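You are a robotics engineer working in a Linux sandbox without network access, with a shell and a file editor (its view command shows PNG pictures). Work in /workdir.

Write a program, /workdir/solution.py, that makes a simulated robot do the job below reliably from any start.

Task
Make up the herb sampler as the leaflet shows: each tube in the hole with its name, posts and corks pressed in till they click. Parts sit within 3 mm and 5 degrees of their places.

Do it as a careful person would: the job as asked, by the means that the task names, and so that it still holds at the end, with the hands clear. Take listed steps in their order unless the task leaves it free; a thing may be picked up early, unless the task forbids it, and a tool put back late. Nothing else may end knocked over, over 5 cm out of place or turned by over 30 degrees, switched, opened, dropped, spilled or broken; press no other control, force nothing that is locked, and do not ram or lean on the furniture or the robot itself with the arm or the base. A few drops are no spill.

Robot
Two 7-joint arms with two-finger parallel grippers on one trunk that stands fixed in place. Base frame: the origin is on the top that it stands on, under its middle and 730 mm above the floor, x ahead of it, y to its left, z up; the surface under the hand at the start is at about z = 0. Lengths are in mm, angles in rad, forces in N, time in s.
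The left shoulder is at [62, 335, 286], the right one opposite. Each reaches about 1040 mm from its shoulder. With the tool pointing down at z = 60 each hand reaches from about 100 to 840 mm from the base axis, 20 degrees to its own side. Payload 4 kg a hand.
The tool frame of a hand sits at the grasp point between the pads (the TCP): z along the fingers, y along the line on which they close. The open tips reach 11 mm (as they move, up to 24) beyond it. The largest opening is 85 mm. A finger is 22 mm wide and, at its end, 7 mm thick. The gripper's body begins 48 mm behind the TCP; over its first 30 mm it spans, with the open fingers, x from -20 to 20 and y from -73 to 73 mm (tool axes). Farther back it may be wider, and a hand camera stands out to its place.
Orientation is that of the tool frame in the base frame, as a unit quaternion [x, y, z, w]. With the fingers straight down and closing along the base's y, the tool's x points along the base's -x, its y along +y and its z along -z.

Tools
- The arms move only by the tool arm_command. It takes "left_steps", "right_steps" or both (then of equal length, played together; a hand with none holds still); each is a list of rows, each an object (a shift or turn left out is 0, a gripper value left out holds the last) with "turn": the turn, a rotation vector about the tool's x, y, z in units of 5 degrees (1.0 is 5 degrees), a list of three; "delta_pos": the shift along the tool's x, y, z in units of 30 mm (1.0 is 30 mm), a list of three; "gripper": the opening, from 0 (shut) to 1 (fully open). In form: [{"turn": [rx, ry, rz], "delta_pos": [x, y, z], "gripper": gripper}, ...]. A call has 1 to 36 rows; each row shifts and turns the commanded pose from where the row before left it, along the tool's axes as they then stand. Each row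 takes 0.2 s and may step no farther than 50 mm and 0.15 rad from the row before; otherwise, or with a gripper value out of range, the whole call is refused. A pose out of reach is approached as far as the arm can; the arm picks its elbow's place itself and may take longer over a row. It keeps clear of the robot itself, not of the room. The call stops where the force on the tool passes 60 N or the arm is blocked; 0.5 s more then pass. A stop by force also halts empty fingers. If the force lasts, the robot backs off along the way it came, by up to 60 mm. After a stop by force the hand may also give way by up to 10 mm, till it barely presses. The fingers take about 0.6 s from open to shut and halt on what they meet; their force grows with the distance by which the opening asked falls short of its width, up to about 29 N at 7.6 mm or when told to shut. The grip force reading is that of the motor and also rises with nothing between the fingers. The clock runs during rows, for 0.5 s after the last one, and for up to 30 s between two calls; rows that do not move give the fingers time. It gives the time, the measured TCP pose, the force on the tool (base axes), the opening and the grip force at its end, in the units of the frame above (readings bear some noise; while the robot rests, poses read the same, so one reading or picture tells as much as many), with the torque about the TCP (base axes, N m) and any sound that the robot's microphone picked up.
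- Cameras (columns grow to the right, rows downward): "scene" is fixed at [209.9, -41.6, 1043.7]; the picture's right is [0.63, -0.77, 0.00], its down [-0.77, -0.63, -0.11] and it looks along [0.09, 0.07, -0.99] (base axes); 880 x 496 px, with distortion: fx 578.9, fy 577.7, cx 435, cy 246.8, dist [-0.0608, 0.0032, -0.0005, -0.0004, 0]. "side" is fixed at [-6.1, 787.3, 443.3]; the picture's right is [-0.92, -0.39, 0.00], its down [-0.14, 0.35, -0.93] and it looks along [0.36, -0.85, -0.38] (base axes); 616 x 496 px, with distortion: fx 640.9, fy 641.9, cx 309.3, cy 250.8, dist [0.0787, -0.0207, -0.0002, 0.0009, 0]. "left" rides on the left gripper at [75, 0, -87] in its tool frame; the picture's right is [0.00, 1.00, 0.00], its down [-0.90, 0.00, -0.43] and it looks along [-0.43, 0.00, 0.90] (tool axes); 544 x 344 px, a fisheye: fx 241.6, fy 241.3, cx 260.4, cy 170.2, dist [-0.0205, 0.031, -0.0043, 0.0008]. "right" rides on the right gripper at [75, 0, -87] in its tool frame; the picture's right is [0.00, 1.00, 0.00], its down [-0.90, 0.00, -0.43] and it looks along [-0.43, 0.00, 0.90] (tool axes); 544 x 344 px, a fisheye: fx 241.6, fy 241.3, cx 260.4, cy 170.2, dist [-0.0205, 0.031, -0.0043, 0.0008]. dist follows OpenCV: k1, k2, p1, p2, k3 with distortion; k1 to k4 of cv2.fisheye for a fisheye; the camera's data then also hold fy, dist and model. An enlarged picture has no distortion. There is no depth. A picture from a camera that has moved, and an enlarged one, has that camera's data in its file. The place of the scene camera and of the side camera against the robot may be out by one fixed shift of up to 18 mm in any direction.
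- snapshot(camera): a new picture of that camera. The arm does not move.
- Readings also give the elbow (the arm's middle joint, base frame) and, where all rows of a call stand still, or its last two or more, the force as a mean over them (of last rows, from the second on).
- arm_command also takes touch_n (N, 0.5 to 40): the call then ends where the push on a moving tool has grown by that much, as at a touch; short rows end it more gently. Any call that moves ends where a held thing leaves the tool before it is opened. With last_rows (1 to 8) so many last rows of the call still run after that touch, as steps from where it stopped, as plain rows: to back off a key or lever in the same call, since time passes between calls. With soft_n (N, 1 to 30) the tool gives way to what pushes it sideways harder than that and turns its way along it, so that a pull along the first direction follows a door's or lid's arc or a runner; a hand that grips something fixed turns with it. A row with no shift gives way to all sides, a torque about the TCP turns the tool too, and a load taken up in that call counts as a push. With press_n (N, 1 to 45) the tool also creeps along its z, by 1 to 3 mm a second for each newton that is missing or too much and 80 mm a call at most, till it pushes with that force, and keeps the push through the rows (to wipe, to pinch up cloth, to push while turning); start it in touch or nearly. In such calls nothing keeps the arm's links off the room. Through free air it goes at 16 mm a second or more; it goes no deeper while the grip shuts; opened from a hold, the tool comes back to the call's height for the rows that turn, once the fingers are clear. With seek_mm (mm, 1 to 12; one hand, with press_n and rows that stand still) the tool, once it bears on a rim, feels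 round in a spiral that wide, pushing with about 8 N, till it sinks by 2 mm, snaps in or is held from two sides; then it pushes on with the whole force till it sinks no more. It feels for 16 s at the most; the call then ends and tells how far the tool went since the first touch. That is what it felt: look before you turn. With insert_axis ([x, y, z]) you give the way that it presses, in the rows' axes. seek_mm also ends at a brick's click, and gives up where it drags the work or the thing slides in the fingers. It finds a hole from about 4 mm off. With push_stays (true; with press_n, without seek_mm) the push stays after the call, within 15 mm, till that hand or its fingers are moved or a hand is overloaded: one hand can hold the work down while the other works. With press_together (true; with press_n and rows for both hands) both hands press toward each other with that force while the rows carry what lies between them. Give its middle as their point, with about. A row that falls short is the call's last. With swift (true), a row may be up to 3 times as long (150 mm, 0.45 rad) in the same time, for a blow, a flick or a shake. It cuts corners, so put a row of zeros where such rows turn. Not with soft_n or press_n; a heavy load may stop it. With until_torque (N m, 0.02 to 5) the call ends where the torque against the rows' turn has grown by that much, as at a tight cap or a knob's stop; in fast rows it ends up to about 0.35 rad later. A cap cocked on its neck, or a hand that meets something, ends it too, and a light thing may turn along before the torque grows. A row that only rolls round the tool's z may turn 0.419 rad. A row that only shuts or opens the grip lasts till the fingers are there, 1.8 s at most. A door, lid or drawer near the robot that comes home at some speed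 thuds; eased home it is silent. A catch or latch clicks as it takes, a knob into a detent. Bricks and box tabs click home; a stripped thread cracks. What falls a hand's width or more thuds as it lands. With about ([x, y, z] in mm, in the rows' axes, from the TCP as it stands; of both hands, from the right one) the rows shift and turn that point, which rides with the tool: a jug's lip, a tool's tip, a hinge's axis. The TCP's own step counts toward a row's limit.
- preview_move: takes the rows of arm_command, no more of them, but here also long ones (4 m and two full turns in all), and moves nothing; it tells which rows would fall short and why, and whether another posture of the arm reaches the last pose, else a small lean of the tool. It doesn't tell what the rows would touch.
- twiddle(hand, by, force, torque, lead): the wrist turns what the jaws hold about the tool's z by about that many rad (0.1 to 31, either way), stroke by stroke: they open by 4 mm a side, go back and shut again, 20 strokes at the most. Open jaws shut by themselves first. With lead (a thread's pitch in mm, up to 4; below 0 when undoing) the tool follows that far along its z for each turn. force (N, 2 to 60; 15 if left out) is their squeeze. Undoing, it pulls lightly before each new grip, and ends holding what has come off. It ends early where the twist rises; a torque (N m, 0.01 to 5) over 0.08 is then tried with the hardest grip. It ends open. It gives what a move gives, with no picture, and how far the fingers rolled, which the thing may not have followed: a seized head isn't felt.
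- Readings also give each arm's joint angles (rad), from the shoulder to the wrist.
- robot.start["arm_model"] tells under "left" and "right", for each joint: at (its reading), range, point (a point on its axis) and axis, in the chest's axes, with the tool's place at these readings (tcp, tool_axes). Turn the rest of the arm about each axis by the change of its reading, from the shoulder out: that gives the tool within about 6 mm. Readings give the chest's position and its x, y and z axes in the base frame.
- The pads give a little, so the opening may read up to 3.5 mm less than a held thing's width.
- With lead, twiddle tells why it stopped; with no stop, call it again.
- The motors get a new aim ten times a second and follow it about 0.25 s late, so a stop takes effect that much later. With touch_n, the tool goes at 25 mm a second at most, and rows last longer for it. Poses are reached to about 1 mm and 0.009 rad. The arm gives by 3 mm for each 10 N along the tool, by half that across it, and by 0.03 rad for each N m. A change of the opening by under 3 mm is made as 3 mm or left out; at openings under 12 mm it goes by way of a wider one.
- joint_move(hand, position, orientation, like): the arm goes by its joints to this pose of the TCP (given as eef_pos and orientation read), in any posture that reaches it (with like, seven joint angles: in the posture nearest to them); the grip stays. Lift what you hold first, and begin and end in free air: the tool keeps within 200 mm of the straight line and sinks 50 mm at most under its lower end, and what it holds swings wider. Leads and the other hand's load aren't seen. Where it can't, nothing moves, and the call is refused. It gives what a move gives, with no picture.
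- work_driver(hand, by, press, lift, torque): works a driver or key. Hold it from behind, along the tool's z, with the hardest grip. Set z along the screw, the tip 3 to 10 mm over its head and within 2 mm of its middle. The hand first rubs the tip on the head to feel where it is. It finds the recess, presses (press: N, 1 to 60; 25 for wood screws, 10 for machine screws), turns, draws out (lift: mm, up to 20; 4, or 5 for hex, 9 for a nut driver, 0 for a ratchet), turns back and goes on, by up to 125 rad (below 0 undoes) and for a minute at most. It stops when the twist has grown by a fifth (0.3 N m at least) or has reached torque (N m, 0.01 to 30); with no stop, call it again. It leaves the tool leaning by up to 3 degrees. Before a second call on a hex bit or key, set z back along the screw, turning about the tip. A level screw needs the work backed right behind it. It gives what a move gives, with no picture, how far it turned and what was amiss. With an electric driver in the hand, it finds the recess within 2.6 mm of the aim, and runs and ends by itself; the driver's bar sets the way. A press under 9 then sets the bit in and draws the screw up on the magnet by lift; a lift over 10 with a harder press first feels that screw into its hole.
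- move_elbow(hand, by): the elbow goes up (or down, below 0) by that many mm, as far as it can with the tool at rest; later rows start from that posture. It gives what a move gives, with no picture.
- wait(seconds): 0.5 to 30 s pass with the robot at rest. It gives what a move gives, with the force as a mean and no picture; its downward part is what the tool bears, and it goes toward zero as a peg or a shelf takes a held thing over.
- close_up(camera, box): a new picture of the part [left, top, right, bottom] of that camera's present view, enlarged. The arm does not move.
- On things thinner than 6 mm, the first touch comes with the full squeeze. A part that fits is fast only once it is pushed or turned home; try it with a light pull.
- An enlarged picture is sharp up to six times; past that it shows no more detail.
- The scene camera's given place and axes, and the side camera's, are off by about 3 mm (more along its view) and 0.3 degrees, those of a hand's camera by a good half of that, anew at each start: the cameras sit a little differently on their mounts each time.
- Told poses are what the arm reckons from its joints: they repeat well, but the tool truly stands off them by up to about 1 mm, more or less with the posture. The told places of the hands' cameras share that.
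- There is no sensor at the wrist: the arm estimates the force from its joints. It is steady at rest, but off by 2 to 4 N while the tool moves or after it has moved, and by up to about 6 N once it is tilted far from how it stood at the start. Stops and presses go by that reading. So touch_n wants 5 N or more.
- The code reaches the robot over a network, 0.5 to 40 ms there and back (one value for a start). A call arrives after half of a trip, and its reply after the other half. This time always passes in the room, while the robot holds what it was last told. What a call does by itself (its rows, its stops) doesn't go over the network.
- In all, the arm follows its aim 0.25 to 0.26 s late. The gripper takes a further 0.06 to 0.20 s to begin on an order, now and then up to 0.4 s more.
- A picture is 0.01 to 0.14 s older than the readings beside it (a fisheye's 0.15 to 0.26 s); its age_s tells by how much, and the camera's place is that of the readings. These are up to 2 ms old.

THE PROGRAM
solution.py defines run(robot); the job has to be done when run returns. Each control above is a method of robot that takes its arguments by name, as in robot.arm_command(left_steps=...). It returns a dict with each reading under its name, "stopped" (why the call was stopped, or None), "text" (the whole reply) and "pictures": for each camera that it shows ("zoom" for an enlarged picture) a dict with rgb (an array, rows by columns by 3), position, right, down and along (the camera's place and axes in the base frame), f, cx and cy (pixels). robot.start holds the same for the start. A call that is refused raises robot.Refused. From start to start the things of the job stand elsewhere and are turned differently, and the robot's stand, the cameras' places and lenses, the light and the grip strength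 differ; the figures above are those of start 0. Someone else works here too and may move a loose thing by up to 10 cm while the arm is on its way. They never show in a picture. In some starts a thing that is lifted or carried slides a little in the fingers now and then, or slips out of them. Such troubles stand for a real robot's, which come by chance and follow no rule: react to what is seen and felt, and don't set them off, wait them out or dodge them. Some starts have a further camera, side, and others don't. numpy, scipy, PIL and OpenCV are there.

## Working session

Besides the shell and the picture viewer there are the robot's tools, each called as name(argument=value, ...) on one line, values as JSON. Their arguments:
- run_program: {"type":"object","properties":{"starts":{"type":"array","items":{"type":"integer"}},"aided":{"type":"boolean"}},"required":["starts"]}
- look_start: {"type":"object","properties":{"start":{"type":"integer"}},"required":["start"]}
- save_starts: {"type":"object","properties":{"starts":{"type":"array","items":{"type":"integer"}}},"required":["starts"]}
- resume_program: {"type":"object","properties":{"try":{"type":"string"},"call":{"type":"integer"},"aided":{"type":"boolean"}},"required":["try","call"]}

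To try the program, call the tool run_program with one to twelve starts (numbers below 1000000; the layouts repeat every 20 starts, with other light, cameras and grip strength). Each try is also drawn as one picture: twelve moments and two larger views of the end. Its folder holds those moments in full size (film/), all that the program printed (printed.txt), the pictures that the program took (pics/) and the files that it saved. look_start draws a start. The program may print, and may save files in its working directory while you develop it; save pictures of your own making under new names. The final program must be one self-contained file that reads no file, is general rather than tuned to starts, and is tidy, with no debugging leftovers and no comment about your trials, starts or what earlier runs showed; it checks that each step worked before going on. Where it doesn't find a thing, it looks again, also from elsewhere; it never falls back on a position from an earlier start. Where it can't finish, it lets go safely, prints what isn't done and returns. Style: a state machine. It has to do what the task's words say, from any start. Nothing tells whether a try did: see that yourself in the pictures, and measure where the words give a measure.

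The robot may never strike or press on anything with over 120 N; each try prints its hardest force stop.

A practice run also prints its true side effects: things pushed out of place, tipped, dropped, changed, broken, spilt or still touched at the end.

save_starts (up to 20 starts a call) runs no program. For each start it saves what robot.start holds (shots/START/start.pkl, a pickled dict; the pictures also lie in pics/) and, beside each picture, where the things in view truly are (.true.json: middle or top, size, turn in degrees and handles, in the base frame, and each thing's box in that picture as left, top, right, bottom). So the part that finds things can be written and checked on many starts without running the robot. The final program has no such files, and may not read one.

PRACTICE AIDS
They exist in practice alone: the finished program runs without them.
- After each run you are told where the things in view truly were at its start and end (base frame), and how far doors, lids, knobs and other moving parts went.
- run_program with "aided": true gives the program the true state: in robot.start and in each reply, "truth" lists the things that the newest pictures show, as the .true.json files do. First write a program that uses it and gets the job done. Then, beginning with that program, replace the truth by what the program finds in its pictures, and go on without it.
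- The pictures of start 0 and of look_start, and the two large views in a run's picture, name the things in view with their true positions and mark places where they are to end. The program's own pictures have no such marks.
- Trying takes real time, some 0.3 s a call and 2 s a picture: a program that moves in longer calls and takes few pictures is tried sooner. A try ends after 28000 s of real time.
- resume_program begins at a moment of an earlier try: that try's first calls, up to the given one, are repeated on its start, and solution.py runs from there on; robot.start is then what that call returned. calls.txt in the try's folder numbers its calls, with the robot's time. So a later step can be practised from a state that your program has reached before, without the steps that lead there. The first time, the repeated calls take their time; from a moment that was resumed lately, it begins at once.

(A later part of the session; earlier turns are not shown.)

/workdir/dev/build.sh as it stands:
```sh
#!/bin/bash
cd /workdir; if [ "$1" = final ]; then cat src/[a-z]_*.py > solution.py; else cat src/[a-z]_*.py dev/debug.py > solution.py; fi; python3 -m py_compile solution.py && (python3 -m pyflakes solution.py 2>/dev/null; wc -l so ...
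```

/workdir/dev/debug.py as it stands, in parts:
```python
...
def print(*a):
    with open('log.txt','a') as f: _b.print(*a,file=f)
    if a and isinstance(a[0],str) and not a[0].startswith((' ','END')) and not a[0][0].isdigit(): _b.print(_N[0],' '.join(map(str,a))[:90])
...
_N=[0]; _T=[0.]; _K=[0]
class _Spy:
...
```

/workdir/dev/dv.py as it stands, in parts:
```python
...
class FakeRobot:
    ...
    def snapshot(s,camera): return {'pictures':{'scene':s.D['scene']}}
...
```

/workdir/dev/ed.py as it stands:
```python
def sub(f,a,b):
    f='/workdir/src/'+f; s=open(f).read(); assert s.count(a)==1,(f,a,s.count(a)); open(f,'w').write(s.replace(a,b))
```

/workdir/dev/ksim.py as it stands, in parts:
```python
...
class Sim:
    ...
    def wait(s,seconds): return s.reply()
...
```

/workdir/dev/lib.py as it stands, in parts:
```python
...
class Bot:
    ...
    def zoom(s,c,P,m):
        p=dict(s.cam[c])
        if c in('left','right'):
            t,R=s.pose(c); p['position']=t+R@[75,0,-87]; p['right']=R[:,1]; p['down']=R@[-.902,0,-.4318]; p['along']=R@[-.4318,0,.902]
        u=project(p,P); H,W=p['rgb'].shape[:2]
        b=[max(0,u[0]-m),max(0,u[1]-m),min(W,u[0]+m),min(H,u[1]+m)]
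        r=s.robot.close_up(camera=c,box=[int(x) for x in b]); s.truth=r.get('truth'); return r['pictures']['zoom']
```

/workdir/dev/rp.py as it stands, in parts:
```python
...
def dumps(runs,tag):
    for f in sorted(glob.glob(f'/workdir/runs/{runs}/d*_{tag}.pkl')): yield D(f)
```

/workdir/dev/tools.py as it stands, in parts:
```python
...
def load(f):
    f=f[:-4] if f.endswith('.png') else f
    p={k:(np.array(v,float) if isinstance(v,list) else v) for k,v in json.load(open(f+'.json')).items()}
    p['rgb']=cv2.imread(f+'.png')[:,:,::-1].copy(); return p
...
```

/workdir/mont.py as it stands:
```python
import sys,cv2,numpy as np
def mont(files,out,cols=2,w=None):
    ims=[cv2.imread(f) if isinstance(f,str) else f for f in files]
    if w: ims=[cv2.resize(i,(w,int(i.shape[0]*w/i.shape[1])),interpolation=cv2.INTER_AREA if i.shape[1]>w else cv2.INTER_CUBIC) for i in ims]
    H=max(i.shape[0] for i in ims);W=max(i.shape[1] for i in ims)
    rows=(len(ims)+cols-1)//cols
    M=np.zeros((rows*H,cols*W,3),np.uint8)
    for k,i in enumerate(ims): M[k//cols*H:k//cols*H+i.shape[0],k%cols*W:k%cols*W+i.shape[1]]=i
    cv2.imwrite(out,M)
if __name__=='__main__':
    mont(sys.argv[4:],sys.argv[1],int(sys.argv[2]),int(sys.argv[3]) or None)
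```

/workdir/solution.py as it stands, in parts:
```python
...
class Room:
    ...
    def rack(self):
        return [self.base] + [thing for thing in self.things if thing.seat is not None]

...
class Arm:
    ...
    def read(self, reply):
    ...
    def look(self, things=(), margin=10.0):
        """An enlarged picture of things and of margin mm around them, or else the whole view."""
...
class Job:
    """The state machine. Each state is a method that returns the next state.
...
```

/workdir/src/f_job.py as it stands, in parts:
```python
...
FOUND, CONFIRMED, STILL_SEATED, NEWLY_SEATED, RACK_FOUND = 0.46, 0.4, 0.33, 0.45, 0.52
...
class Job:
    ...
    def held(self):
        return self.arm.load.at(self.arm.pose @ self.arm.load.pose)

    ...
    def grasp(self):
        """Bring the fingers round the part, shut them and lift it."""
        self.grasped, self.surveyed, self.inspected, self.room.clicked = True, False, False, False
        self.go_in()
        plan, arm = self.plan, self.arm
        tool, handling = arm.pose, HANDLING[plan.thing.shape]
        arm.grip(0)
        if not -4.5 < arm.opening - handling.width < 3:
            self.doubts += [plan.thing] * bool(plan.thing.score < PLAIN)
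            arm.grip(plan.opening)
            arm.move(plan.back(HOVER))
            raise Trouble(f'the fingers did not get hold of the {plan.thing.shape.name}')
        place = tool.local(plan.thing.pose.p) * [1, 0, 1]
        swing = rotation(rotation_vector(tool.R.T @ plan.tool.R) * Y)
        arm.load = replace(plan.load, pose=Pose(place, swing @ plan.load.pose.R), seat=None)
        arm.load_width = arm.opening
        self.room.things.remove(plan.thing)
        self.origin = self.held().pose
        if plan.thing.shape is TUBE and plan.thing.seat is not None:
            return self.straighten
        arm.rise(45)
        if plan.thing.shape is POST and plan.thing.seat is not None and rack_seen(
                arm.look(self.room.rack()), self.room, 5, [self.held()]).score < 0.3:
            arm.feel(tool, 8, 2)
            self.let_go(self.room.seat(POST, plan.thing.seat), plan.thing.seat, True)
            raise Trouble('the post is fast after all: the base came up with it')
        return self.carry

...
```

View /workdir/start0/pics/000_side.png

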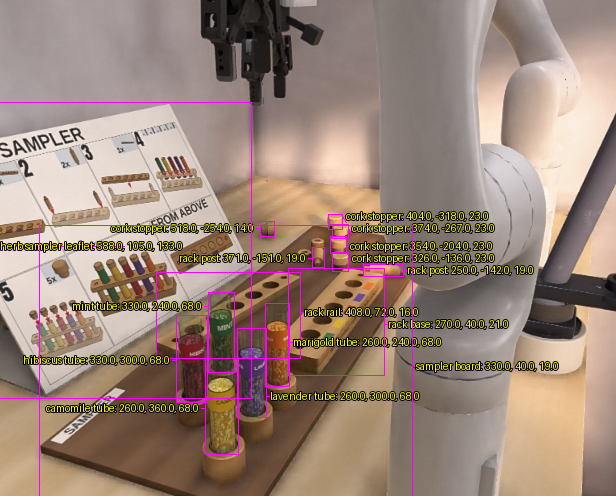

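```bash
cd /workdir; python3 - <<'EOF'
import cv2,json,glob
for f in sorted(glob.glob('runs/067_start1117/film/99*.png')):
    im=cv2.imread(f); print(f,im.shape, json.load(open(f[:-3]+'json')).get('position'))
fs=sorted(glob.glob('runs/066_start1117/pics/*left*.png'))+sorted(glob.glob('runs/066_start1117/pics/*zoom*.png'))
print(len(fs),fs[-5:])
EOF
ls runs/066_start1117/pics | wc -l
```

```text
363 ['runs/066_start1117/pics/995_zoom.png', 'runs/066_start1117/pics/996_zoom.png', 'runs/066_start1117/pics/997_zoom.png', 'runs/066_start1117/pics/998_zoom.png', 'runs/066_start1117/pics/999_zoom.png']
780
```

```bash
cd /workdir; python3 - <<'EOF'
import cv2,json,glob,numpy as np
out=[]
for f in sorted(glob.glob('runs/066_start1117/pics/*zoom.png')):
    j=json.load(open(f[:-3]+'json')); p=np.array(j['position']); a=np.array(j['along'])
    if p[2]<700:
        g=p-a*p[2]/a[2]
        if g[0]>480 and 150<g[1]<420: out.append((f,p.round(),g.round()))
print(len(out)); [print(o) for o in out[:8]]
open('/tmp/fs.txt','w').write(' '.join(o[0] for o in out[:4]))
EOF
python3 mont.py pics/a.png 2 620 $(cat /tmp/fs.txt)
```

```text
4
('runs/066_start1117/pics/1129_zoom.png', array([531., 349., 387.]), array([531., 166.,   0.]))
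('runs/066_start1117/pics/674_zoom.png', array([376., 335., 388.]), array([508., 204.,   0.]))
('runs/066_start1117/pics/679_zoom.png', array([496., 335., 387.]), array([627., 204.,   0.]))
('runs/066_start1117/pics/900_zoom.png', array([532., 348., 387.]), array([529., 166.,   0.]))
```

View /workdir/pics/a.png

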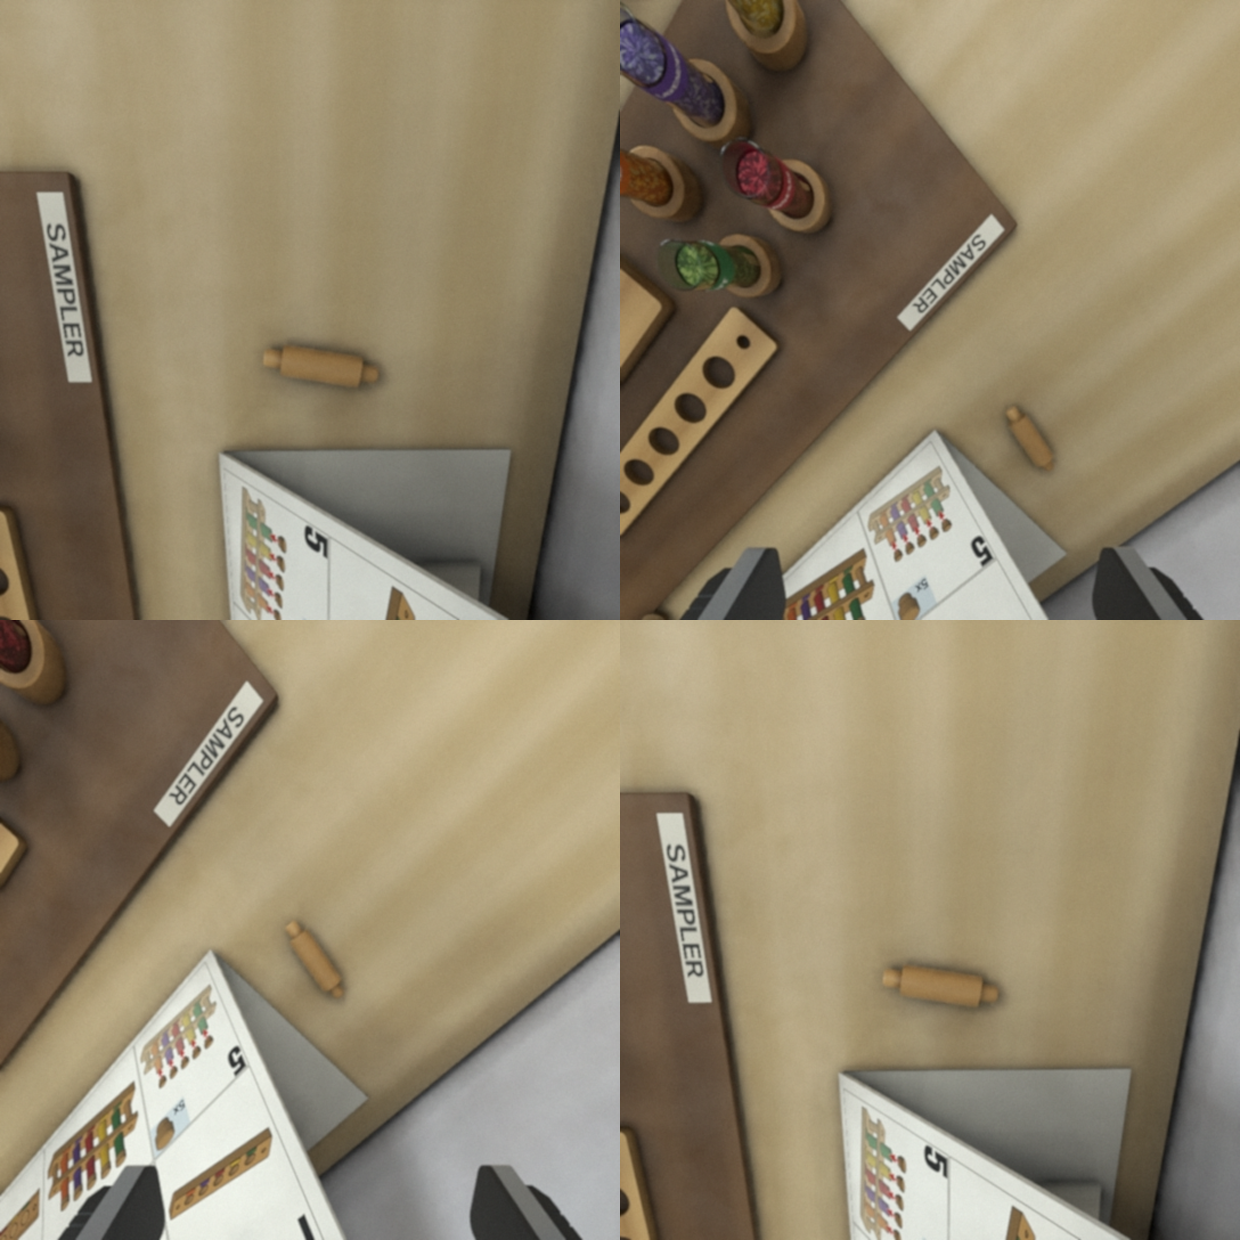

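```bash
cd /workdir; cat > dev/resume.py <<'EOF'

# ---- resume patch
def run(robot):
    spy=_Spy(robot); S=dict(robot.start)
    print(' keys',list(S))
    S.update(robot.wait(seconds=0.5))
    if 'arm_model' not in S: S['arm_model']=_ARM_MODEL
    S['pictures']={h:robot.snapshot(camera=h)['pictures'][h] for h in('left','right')}
    spy.start=S
    try:
        job=Job(spy); job.grasped=True; job.run()
    except Exception as e: print(' '+_tb.format_exc()); print('CRASH',repr(e)[:100])
    print('END calls',_N[0],'t',_T[0])
EOF
python3 - <<'EOF'
import pickle,numpy as np,json
S=pickle.load(open('/workdir/shots/17/start.pkl','rb'))
m=json.loads(json.dumps(S['arm_model'],default=lambda a:np.asarray(a).tolist()))
open('/workdir/dev/resume.py','a').write('_ARM_MODEL=%r\n'%m)
print(S['chest position'])
EOF
dev/build.sh; cat dev/resume.py >> solution.py; echo "MOST_ROUNDS=8" >> solution.py; python3 -m py_compile solution.py
```

```text
[-0.2, 0.1, 285.8]
2192 solution.py
```

resume_program(try="066_start1117", call=303)

```text
start 1117: the program ran to its end; ended at 1086 s after 322 calls; force stops 1, the hardest at 64 N; side effects: none; picture: runs/068_start1117/film.png
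truly, at the start (base frame, mm): rack rail middle [307.0, 74.0, 16.0], turned -90.0 degrees; mint tube middle [280.0, 240.0, 68.0], turned -120.0 degrees; camomile tube middle [210.0, 360.0, 68.0], turned -105.0 degrees; hibiscus tube middle [280.0, 300.0, 68.0], turned -90.0 degrees; lavender tube middle [210.0, 300.0, 68.0], turned -75.0 degrees; marigold tube middle [210.0, 240.0, 68.0], turned -60.0 degrees; rack post middle [323.0, -138.0, 19.0], turned 93.0 degrees; rack post middle [359.0, -267.0, 19.0], turned 129.0 degrees; cork stopper middle [391.0, -208.0, 23.0], turned -17.0 degrees; cork stopper middle [306.0, -285.0, 23.0], turned 151.0 degrees; cork stopper middle [205.0, -280.0, 23.0], turned -90.0 degrees; cork stopper middle [410.0, -129.0, 13.0], turned -101.0 degrees; cork stopper middle [241.0, -231.0, 23.0], turned -135.0 degrees; herb sampler leaflet middle [568.0, 35.0, 133.0], turned -90.0 degrees; sampler board middle [280.0, 40.0, 19.0], turned -90.0 degrees; rack base middle [220.0, 40.0, 21.0], turned -90.0 degrees
truly, at the end (base frame, mm): rack rail middle [257.0, 179.0, 16.0], turned -89.0 degrees; mint tube middle [227.0, 345.0, 68.0], turned -121.0 degrees; camomile tube middle [154.0, 464.0, 68.0], turned -104.0 degrees; hibiscus tube middle [225.0, 404.0, 68.0], turned -95.0 degrees; lavender tube middle [155.0, 404.0, 68.0], turned -74.0 degrees; marigold tube middle [156.0, 344.0, 68.0], turned -59.0 degrees; rack post middle [353.0, 328.0, 56.0], turned 148.0 degrees; rack post middle [537.0, 299.0, 9.0], turned 81.0 degrees; cork stopper middle [344.0, -101.0, 23.0], turned -17.0 degrees; cork stopper middle [269.0, -179.0, 23.0], turned 152.0 degrees; cork stopper middle [169.0, -177.0, 23.0], turned -87.0 degrees;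 cork stopper middle [410.0, -129.0, 13.0], turned -101.0 degrees; cork stopper middle [203.0, -127.0, 23.0], turned -133.0 degrees; rack base middle [298.0, 432.0, 21.0], turned -62.0 degrees
105 set_down: the left arm ran into something
275 approach: the post is not where it was
319 Not done: 2 of 2 posts not in place.
319 Not done: 1 of 1 rails not in place.
319 Not done: 5 of 5 tubes not in place.
319 Not done: 5 of 5 corks not in place.
```

```bash
cd /workdir; grep -v "^       F\|refused" runs/068_start1117/log.txt | cut -c1-150 | head -90
```

```text
 keys ['stopped', 'text', 't', 'left_eef_pos', 'left_orientation', 'left_ft_force', 'left_ft_torque', 'left_gripper_width', 'left_grip_force', 'left_j
0 t0 c1 SET_UP
1 t0 c4 SURVEY
    rail [300.2  71.4  16.3] tilt 0.0 az -90 sc 0.91 
    tube [202.5 357.5  67.5] tilt 0.0 az 0 sc 0.66 [40.  4. 40. 40. 22.]
    tube [202.6 237.3  67.5] tilt 0.0 az 0 sc 0.63 [40. 22. 28. 40.  4.]
    tube [202.6 297.4  67.5] tilt 0.0 az 0 sc 0.62 [40. 40. 40.  6. 40.]
    tube [272.8 297.6  67.5] tilt 0.0 az 0 sc 0.60 [40. 40.  0. 40. 24.]
    tube [272.9 237.4  67.5] tilt 0.0 az 0 sc 0.60 [ 1. 40. 40. 40. 40.]
    cork [ 299.9 -288.    22.9] tilt 0.0 az 0 sc 0.80 
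    cork [ 198.8 -283.3   22.9] tilt 0.0 az 0 sc 0.79 
    cork [ 234.7 -234.1   22.9] tilt 0.0 az 0 sc 0.77 
    post [529.9 297.3   8.9] tilt 90.0 az -9 sc 0.72 
    cork [ 384.6 -210.8   22.8] tilt 0.0 az 0 sc 0.68 
    cork [ 403.6 -131.6   12.9] tilt 0.0 az 0 sc 0.65 
13 t0 c14 CALIBRATE
    fix [array([-0.97, -1.8 , -0.99]), array([-0.95,  1.31, -0.26])] base [219.9  41.2  21. ] tilt 0.0 az -90 sc 0.83 board [280.8  40.5   5. ] tilt 0
52 t472 c17 CHOOSE
52 t472 c17 INSPECT
    seat 0 post None
    seat 1 post ('0.70', False, None, array([0., 0., 0.]))
61 t478 c17 CHOOSE
61 t478 c17 PRESS
    feel 24N from [ 0.04 -0.35 21.65] to [-0.26  0.55 13.65] TOUCH
67 t485 c17 CHOOSE
    plan 21.9 left [233.7 -68.2  66.7] (30,45) open 32 post [219.2 -76.6  56. ] tilt 180.0 az -90 sc 0.70 herb None
67 t485 c22 APPROACH
    seen post [220.1 -76.5  55.9] tilt 180.0 az -90 sc 0.62 moved [ 0.9  0.1 -0.1] 
    plan 21.1 left [234.6 -68.1  66.6] (30,45) open 32 post [220.1 -76.5  55.9] tilt 180.0 az -90 sc 0.62 herb None
80 t511 c27 GRASP
    feel 10N from [19.2  11.98 22.86] to [ 0.8  -0.02 -0.34] 
    rack [2.06 0.52 0.  ] 3.50 deg sc 0.35
89 t524 c27 CARRY
    placing 6.3 seat None [451.9 339.5  26.5] (90,-45)
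    load w18.0 [0. 0. 0.] [0. 0. 0.] sc 0.62 KEPT
103 t538 c28 SET_DOWN
      STOP stopped in row 1 (left hand): the force on the tool passed its limit at 64 N (the readings are from after the stop); the commanded pose is 
set_down: the left arm ran into something
105 t541 c28 RECOVER
106 t542 c28 SURVEY
    tube [166.2 337.5  67.6] tilt 0.0 az 0 sc 0.64 [40. 26. 24. 40.  0.]
    tube [237.7 338.6  67.6] tilt 0.0 az 0 sc 0.62 [ 7. 40. 40. 40. 40.]
    tube [237.3 399.9  67.6] tilt 0.0 az 0 sc 0.56 [40. 40.  1. 40. 24.]
    cork [ 213.7 -138.4   23. ] tilt 0.0 az 0 sc 0.82 
    cork [ 280.3 -190.1   23. ] tilt 0.0 az 0 sc 0.82 
    cork [ 179.7 -189.    23. ] tilt 0.0 az 0 sc 0.81 
    cork [ 356.5 -111.8   22.9] tilt 0.0 az 0 sc 0.75 
    cork [ 423.2 -139.5   12.9] tilt 0.0 az 0 sc 0.66 
    post [550.6 292.9   9. ] tilt 90.0 az -9 sc 0.57 
121 t546 c69 CALIBRATE
    fix [array([-0.97, -1.8 , -0.99]), array([-0.95,  1.31, -0.26])] base [264.5 168.1  21. ] tilt 0.0 az -89 sc 0.83 board [280.8  40.5   5. ] tilt 0
121 t546 c69 CHOOSE
121 t546 c69 CARRY
    placing 5.8 seat None [351.9 339.8  36.5] (90,-45)
    load w16.8 [0. 0. 0.] [0. 0. 0.] sc 0.62 KEPT
126 t583 c70 SET_DOWN
    feel 7N from [ 1.95  0.8  19.84] to [ 1.45 -0.9  20.94] TOUCH
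131 t589 c70 CHOOSE
131 t589 c70 INSPECT
    seat 0 rail None
    seat 0 tube None
    seat 1 tube None
    seat 2 tube None
    seat 3 tube None
    seat 4 tube None
148 t601 c71 CHOOSE
148 t601 c71 SEARCH
    tube [166.2 337.5  67.6] tilt 0.0 az 0 sc 0.64 [40. 26. 24. 40.  0.]
    tube [237.7 338.6  67.6] tilt 0.0 az 0 sc 0.62 [ 7. 40. 40. 40. 40.]
    tube [237.3 399.9  67.6] tilt 0.0 az 0 sc 0.56 [40. 40.  1. 40. 24.]
    cork [ 213.7 -138.4   23. ] tilt 0.0 az 0 sc 0.82 
    cork [ 280.3 -190.1   23. ] tilt 0.0 az 0 sc 0.82 
    cork [ 179.7 -189.    23. ] tilt 0.0 az 0 sc 0.81 
    cork [ 356.5 -111.8   22.9] tilt 0.0 az 0 sc 0.75 
    cork [ 423.2 -139.5   12.9] tilt 0.0 az 0 sc 0.66 
    post [550.6 292.9   9. ] tilt 90.0 az -9 sc 0.57 
    post [351.9 350.2  19. ] tilt 90.0 az 90 sc 0.62 
    tube [149.9 405.5  67.9] tilt 8.0 az -22 sc 0.54 [40. 40. 40. 12. 40.]
    tube [166.2 337.5  67.6] tilt 0.0 az 0 sc 0.64 [40. 26. 24. 40.  0.]
    tube [237.7 338.6  67.6] tilt 0.0 az 0 sc 0.62 [ 7. 40. 40. 40. 40.]
    tube [237.3 399.9  67.6] tilt 0.0 az 0 sc 0.56 [40. 40.  1. 40. 24.]
    cork [ 213.7 -138.4   23. ] tilt 0.0 az 0 sc 0.82 
    cork [ 280.3 -190.1   23. ] tilt 0.0 az 0 sc 0.82 
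    cork [ 179.7 -189.    23. ] tilt 0.0 az 0 sc 0.81 
    cork [ 356.5 -111.8   22.9] tilt 0.0 az 0 sc 0.75 
    cork [ 423.2 -139.5   12.9] tilt 0.0 az 0 sc 0.66 
    post [550.6 292.9   9. ] tilt 90.0 az -9 sc 0.57 
    post [351.9 350.2  19. ] tilt 90.0 az 90 sc 0.62 
    tube [149.9 405.5  67.9] tilt 8.0 az -22 sc 0.54 [40. 40. 40. 12. 40.]
    tube [166.2 337.5  67.6] tilt 0.0 az 0 sc 0.64 [40. 26. 24. 40.  0.]
```

```bash
cd /workdir; python3 - <<'EOF'
import glob,re
rows=[]
for f in sorted(glob.glob('runs/*/log.txt')):
    L=[l for l in open(f,errors='ignore') if not l.startswith('      ')]
    st=None
    for i,l in enumerate(L):
        m=re.match(r'\d+ t\d+ c\d+ (\w+)',l)
        if m: st=m.group(1)
        m=re.match(r'    rack (\[.*\]) ([\d.]+) deg sc ([\d.]+)',l)
        if m and st=='GRASP': rows.append((float(m.group(3)),f[5:-8],m.group(1),m.group(2),L[i+1][:50].strip()))
rows.sort(); print(len(rows))
for r in rows[:16]: print(r)
print([r[0] for r in rows[16::6]])
EOF
grep -n "def rack_seen" -A16 src/d_survey.py; grep -n "def find_rack" -A16 src/d_survey.py; ls runs/068_start1117/ | grep rack
```

```text
115
(0.35, '068_start1117', '[2.06 0.52 0.  ]', '3.50', '89 t524 c27 CARRY')
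(0.52, '035_start59', '[-0.68  0.34  0.  ]', '0.22', '373 t490 c106 CARRY')
(0.52, '038_start63', '[ 1.41 -0.13  0.  ]', '0.60', '230 t278 c50 CARRY')
(0.53, '035_start43', '[1.15 1.87 0.  ]', '0.22', '234 t292 c63 CARRY')
(0.53, '051_start62', '[-0.03  1.1   0.  ]', '0.00', '159 t177 c36 CARRY')
(0.54, '036_start300', '[-0.32 -0.42  0.  ]', '0.40', '172 t213 c25 CARRY')
(0.55, '035_start59', '[0.98 0.22 0.  ]', '0.28', '164 t214 c42 CARRY')
(0.55, '062_start919', '[0.25 0.55 0.  ]', '0.02', '144 t161 c23 CARRY')
(0.56, '036_start302', '[-0.07 -0.    0.  ]', '0.18', '265 t325 c38 CARRY')
(0.56, '039_start62', '[-1.38 -2.26  0.  ]', '0.56', '277 t327 c45 CARRY')
(0.57, '038_start62', '[-0.24 -1.02  0.  ]', '0.02', '380 t584 c249 CARRY')
(0.57, '039_start60', '[0.17 0.2  0.  ]', '0.27', '187 t227 c24 CARRY')
(0.57, '054_start819', '[ 0.47 -0.6   0.  ]', '0.33', '236 t273 c25 CARRY')
(0.57, '056_start823', '[ 1.34 -0.48  0.  ]', '0.32', '167 t186 c20 CARRY')
(0.57, '062_start919', '[-1.71  0.13  0.  ]', '0.10', '271 t319 c36 CARRY')
(0.58, '032_start119', '[ 0.53 -0.86  0.  ]', '0.14', '277 t340 c43 CARRY')
[0.58, 0.6, 0.64, 0.66, 0.67, 0.69, 0.71, 0.77, 0.79, 0.81, 0.83, 0.84, 0.85, 0.88, 0.9, 0.91, 0.92]
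204:def rack_seen(view, room, reach, others=(), change=Pose()):
205-    """The base as a picture shows it and the rail on it, if the rack stands about where it did
206-    before a change. Other things may hide a part of it."""
207-    parts = [thing.at(change @ thing.pose) for thing in room.rack()]
208-    ways = freedoms([0.5 * reach * X, 0.5 * reach * Y, 0.4 * UP], [0.2 * reach * UP])
209-    plates = [part for part in parts if part.shape in (BASE, RAIL)]
210-    fits = [fit([view], plate, ways, reach,
211-                balls_of([part for part in parts[1:] if part is not plate] + list(others)))
212-            for plate in plates]
213-    scores = np.array([seen.score for seen in fits])
214-    weights = (scores >= min(scores.max(), 0.5)) * (scores + 0.01)
215-    offsets = [(*(seen.pose.p - plate.pose.p)[:2], wrap(azimuth(seen.pose.R[:, 0]) -
216-                                                        azimuth(plate.pose.R[:, 0])))
217-               for seen, plate in zip(fits, plates)]
218-    x, y, turn = np.average(offsets, axis=0, weights=weights)
219-    return Thing(BASE, parts[0].pose.moved([x, y, 0], np.radians(turn) * UP), scores.max())
220-
222:def find_rack(view, room, reach):
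223-    """The base, wherever within reach mm the rack now stands."""
224-    top = ([rail for rail in room.all(RAIL) if rail.done] + [room.base])[0].pose
225-    shape = BASE if top is room.base.pose else RAIL
226-    templates = [Thing(shape, top.moved(-top.p * [1, 1, 0], np.radians(turn) * UP))
227-                 for turn in np.arange(-reach / 3, reach / 3, 2.5)]
228-    changes = [hit.pose @ top.inverse()
229-               for hit in search(view, templates, *around(top.p, reach), 2.5, 0.25, 4)]
230-    return best_of(rack_seen(view, room, 5, change=change) for change in [Pose()] + changes)
v005_rack.jpg
```

View /workdir/runs/068_start1117/v005_rack.jpg

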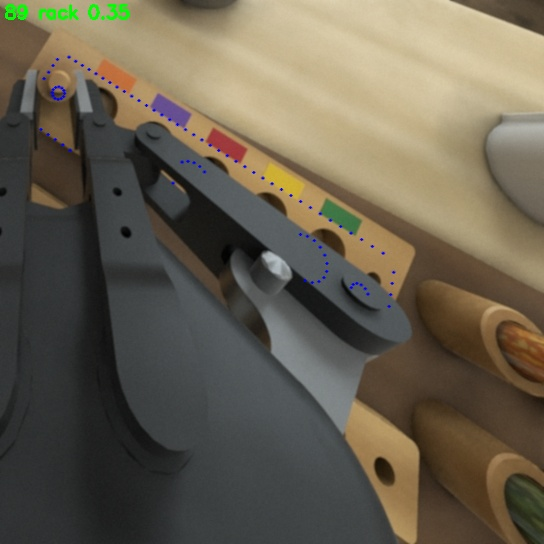

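```bash
cd /workdir; cat > /tmp/e2.py <<'EOF'
exec(open('dev/ed.py').read())
sub('f_job.py','''                arm.look(self.room.rack()), self.room, 5, [self.held()]).score < 0.3:
''','''                arm.look(self.room.rack()), self.room, 5, [self.held()]).score < RACK_FOUND - 0.08:
''')
EOF
python3 /tmp/e2.py; awk 'length>100' src/*.py; dev/build.sh; cat dev/resume.py >> solution.py; echo "MOST_ROUNDS=14" >> solution.py; python3 -m py_compile solution.py
```

```text
2192 solution.py
```

resume_program(try="066_start1117", call=303)

```text
start 1117: the program ran to its end; ended at 827 s after 356 calls; force stops 0; side effects: none; picture: runs/069_start1117/film.png
truly, at the start (base frame, mm): rack rail middle [307.0, 74.0, 16.0], turned -90.0 degrees; mint tube middle [280.0, 240.0, 68.0], turned -120.0 degrees; camomile tube middle [210.0, 360.0, 68.0], turned -105.0 degrees; hibiscus tube middle [280.0, 300.0, 68.0], turned -90.0 degrees; lavender tube middle [210.0, 300.0, 68.0], turned -75.0 degrees; marigold tube middle [210.0, 240.0, 68.0], turned -60.0 degrees; rack post middle [323.0, -138.0, 19.0], turned 93.0 degrees; rack post middle [359.0, -267.0, 19.0], turned 129.0 degrees; cork stopper middle [391.0, -208.0, 23.0], turned -17.0 degrees; cork stopper middle [306.0, -285.0, 23.0], turned 151.0 degrees; cork stopper middle [205.0, -280.0, 23.0], turned -90.0 degrees; cork stopper middle [410.0, -129.0, 13.0], turned -101.0 degrees; cork stopper middle [241.0, -231.0, 23.0], turned -135.0 degrees; herb sampler leaflet middle [568.0, 35.0, 133.0], turned -90.0 degrees; sampler board middle [280.0, 40.0, 19.0], turned -90.0 degrees; rack base middle [220.0, 40.0, 21.0], turned -90.0 degrees
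truly, at the end (base frame, mm): rack rail middle [222.0, 41.0, 86.0], turned -91.0 degrees; mint tube middle [224.0, 125.0, 78.0], turned -136.0 degrees; camomile tube middle [210.0, 360.0, 68.0], turned -105.0 degrees; hibiscus tube middle [280.0, 300.0, 68.0], turned -90.0 degrees; lavender tube middle [210.0, 300.0, 68.0], turned -75.0 degrees; marigold tube middle [210.0, 240.0, 68.0], turned -60.0 degrees; rack post middle [219.0, -78.0, 56.0], turned 43.0 degrees; rack post middle [224.0, 158.0, 56.0], turned 93.0 degrees; cork stopper middle [391.0, -208.0, 23.0], turned -17.0 degrees; cork stopper middle [306.0, -285.0, 23.0], turned 151.0 degrees; cork stopper middle [205.0, -280.0, 23.0], turned -90.0 degrees; cork stopper middle [410.0, -129.0, 13.0], turned -101.0 degrees; cork stopper middle [241.0, -231.0, 23.0], turned -135.0 degrees
93 grasp: the post is fast after all: the base came up with it
155 carry: a post slipped out of the fingers
353 Not done: 4 of 5 tubes not in place.
353 Not done: 5 of 5 corks not in place.
```

```bash
cd /workdir; grep -v "^       F\|refused\|^    tube\|^    cork\|^    rail" runs/069_start1117/log.txt | cut -c1-170 | sed -n 14,90p
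```

```text
68 t478 c8 CHOOSE
    plan 21.8 left [233.4 -68.3  66.7] (30,45) open 32 post [218.9 -76.6  56. ] tilt 180.0 az -90 sc 0.68 herb None
68 t478 c10 APPROACH
    seen post [220.  -76.7  55.8] tilt 180.0 az -90 sc 0.61 moved [ 1.1 -0.1 -0.1] 
    plan 21.1 left [234.5 -68.4  66.6] (30,45) open 32 post [220.  -76.7  55.8] tilt 180.0 az -90 sc 0.61 herb None
81 t501 c13 GRASP
    feel 10N from [19.78 11.36 22.91] to [0.18 0.06 0.21] 
    rack [ 0.99 -0.22  0.  ] 1.96 deg sc 0.35
    feel 8N from [ 0.1 -0.7 44.8] to [ 0.  -0.6  0.1] 
grasp: the post is fast after all: the base came up with it
93 t518 c13 RECOVER
95 t520 c13 SURVEY
    post [537.3 300.4   8.9] tilt 90.0 az -9 sc 0.72 
111 t526 c18 CALIBRATE
    fix [array([-0.93, -1.83, -0.95]), array([-0.77,  1.26, -0.32])] base [222.5  40.3  21. ] tilt 0.0 az -91 sc 0.83 board [280.7  40.4   5. ] tilt 0.0 az 90 sc 0.66
111 t526 c18 CHOOSE
    plan None
    plan None
    plan 25.0 left [528.  332.1  26.1] (-189,0) open 32 post [541.8 330.    8.9] tilt 90.0 az -9 sc 0.72 herb None
    plan 23.9 left [493.8 307.   26.1] (-189,0) open 32 post [507.7 304.9   8.9] tilt 90.0 az -9 sc 0.72 herb None
    plan None
    dragplan 26.0 left [537.3 300.4  18.2] (-99,0) post [537.3 300.4   8.9] tilt 90.0 az -9 sc 0.72 by [ 4.51 29.66  0.  ]
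111 t526 c21 APPROACH
    seen post [536.6 298.4   8.8] tilt 90.0 az -9 sc 0.77 moved [-0.7 -1.9 -0.1] 
    plan None
    plan None
    plan 24.7 left [527.3 330.2  26. ] (-189,0) open 32 post [541.2 328.1   8.8] tilt 90.0 az -9 sc 0.77 herb None
    plan 23.7 left [493.1 305.1  26. ] (-189,0) open 32 post [507.  303.    8.8] tilt 90.0 az -9 sc 0.77 herb None
    plan None
    dragplan 26.2 left [537.  300.8  20.4] (-99,-15) post [536.6 298.4   8.8] tilt 90.0 az -9 sc 0.77 by [ 4.56 29.65  0.  ]
117 t544 c24 NUDGE
    feel 10N from [ 1.23  8.08 31.05] to [-0.27  0.08 -0.65] 
    feel 10N from [ -4.63 -29.77  -0.25] to [ 0.07 -0.07 -0.25] 
126 t559 c24 SURVEY
    post [540.4 322.1   8.9] tilt 90.0 az -9 sc 0.73 
141 t563 c29 CALIBRATE
    fix [array([-0.93, -1.83, -0.95]), array([-0.77,  1.26, -0.32])] base [222.5  40.3  21. ] tilt 0.0 az -91 sc 0.83 board [280.7  40.4   5. ] tilt 0.0 az 90 sc 0.66
141 t563 c29 CHOOSE
    plan 24.8 left [526.6 324.2  26.1] (-189,0) open 32 post [540.4 322.1   8.9] tilt 90.0 az -9 sc 0.73 herb None
141 t563 c30 APPROACH
    seen post [539.5 320.3   9.4] tilt 90.0 az -9 sc 0.73 moved [-0.9 -1.7  0.5] 
    plan 24.5 left [525.7 322.5  26.6] (-189,0) open 32 post [539.5 320.3   9.4] tilt 90.0 az -9 sc 0.73 herb None
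146 t576 c31 GRASP
    feel 10N from [ 1.03  1.   31.91] to [-0.17  0.1  -0.19] 
152 t583 c31 CARRY
    placing 5.6 seat None [307.2 -97.3  36. ] (60,-0)
      STOP stopped in row 11 (left hand): the held thing left the tool; the commanded pose is now the measured one
       heard: thud
carry: a post slipped out of the fingers
155 t587 c32 RECOVER
156 t588 c32 SURVEY
    post [417.  -45.3   8.9] tilt 90.0 az -76 sc 0.63 
172 t594 c37 CALIBRATE
    fix [array([-0.93, -1.83, -0.95]), array([-0.77,  1.26, -0.32])] base [222.5  40.3  21. ] tilt 0.0 az -91 sc 0.83 board [280.7  40.4   5. ] tilt 0.0 az 90 sc 0.66
172 t594 c37 CHOOSE
    plan 5.4 right [422.8 -68.6  27.8] (-76,38) open 25 post [417.  -45.3   8.9] tilt 90.0 az -76 sc 0.63 herb None
172 t594 c37 APPROACH
    seen post [416.2 -46.3   8.8] tilt 90.0 az -76 sc 0.66 moved [-0.7 -1.  -0.1] 
    plan 7.2 right [422.8 -72.3  25.4] (-76,52) open 25 post [416.2 -46.3   8.8] tilt 90.0 az -76 sc 0.66 herb None
178 t610 c38 GRASP
    feel 10N from [  6.3  -25.03  19.84] to [ 0.7  -1.83  0.74] 
186 t619 c38 CARRY
    placing 2.1 seat 0 [233.1 143.1  84.7] (-241,-38)
    load w18.0 [-0.18  0.05 -0.54] [ 0.3  0.1 -0.3] sc 0.65 
195 t632 c38 INSERT
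    rack [-0.77 -0.04  0.  ] 0.40 deg sc 0.90
    feel 10N from [ 0.17  0.46 20.98] to [ 1.17 -0.04  7.58] TOUCH
203 t642 c38 CHOOSE
203 t642 c38 PRESS
    feel 24N from [-0.1   0.11 21.35] to [ 1.1   3.01 13.65] 
210 t652 c38 CHOOSE
    plan 22.5 left [241.  153.9  66.7] (-195,-45) open 32 post [224.8 158.2  56. ] tilt 180.0 az -91 sc 0.65 herb None
210 t652 c41 APPROACH
    seen post [225.4 157.8  56.3] tilt 180.0 az -91 sc 0.71 moved [ 0.6 -0.4  0.3] 
    plan 22.3 left [241.6 153.4  67.1] (-195,-45) open 32 post [225.4 157.8  56.3] tilt 180.0 az -91 sc 0.71 herb None
218 t666 c43 GRASP
    feel 10N from [22.41 -5.62 22.44] to [-0.89 -0.42  0.34] 
```

View /workdir/runs/069_start1117/film.png

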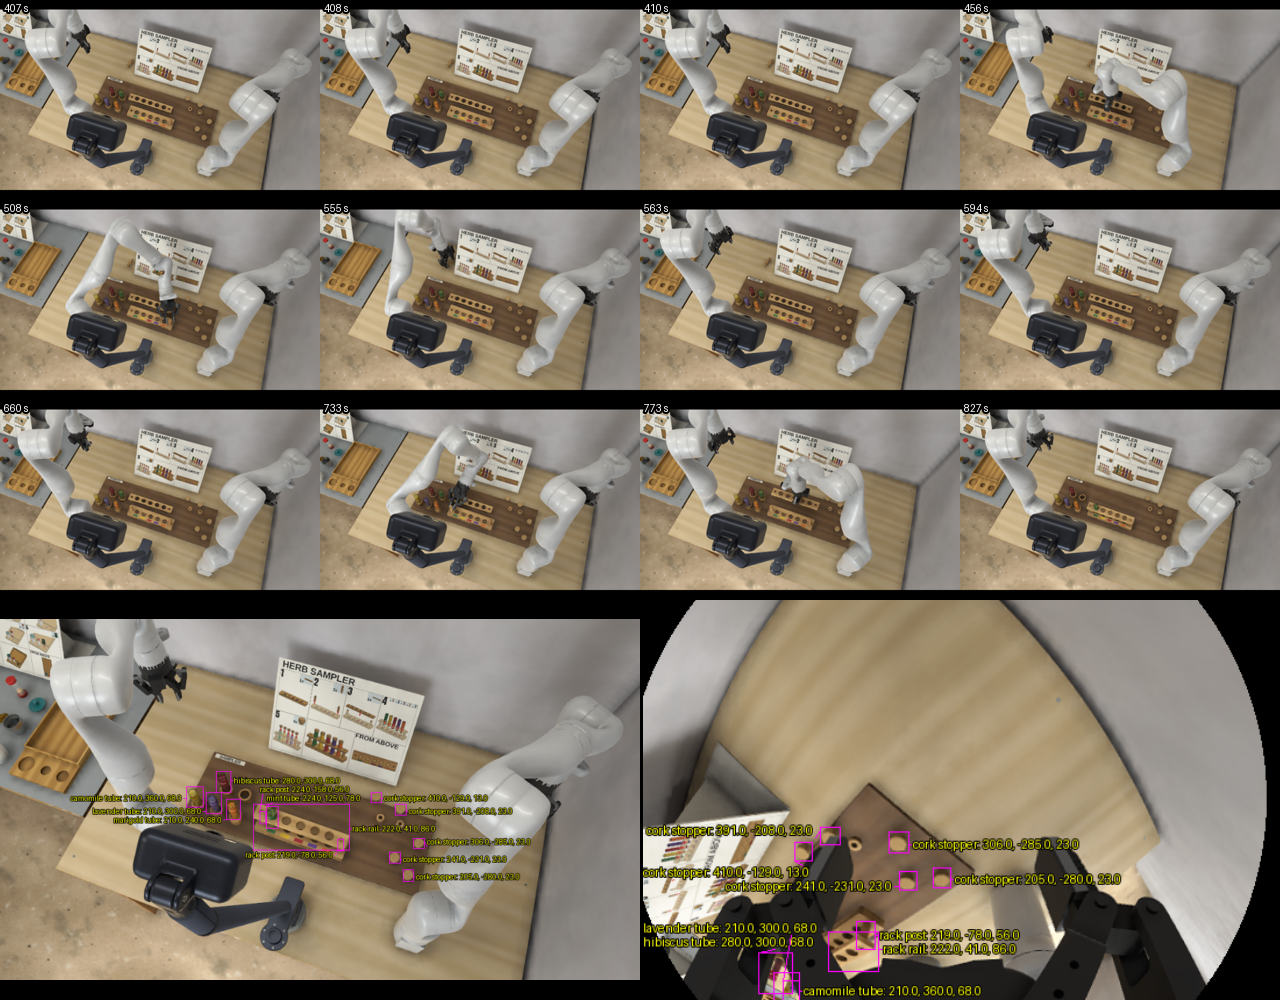

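```bash
cd /workdir; dev/build.sh final; cp solution.py dev/final_070.py; rm -rf dev/src_070; cp -r src dev/src_070; grep -n "development\|pickle\|open(" solution.py
```

```text
2105 solution.py
```

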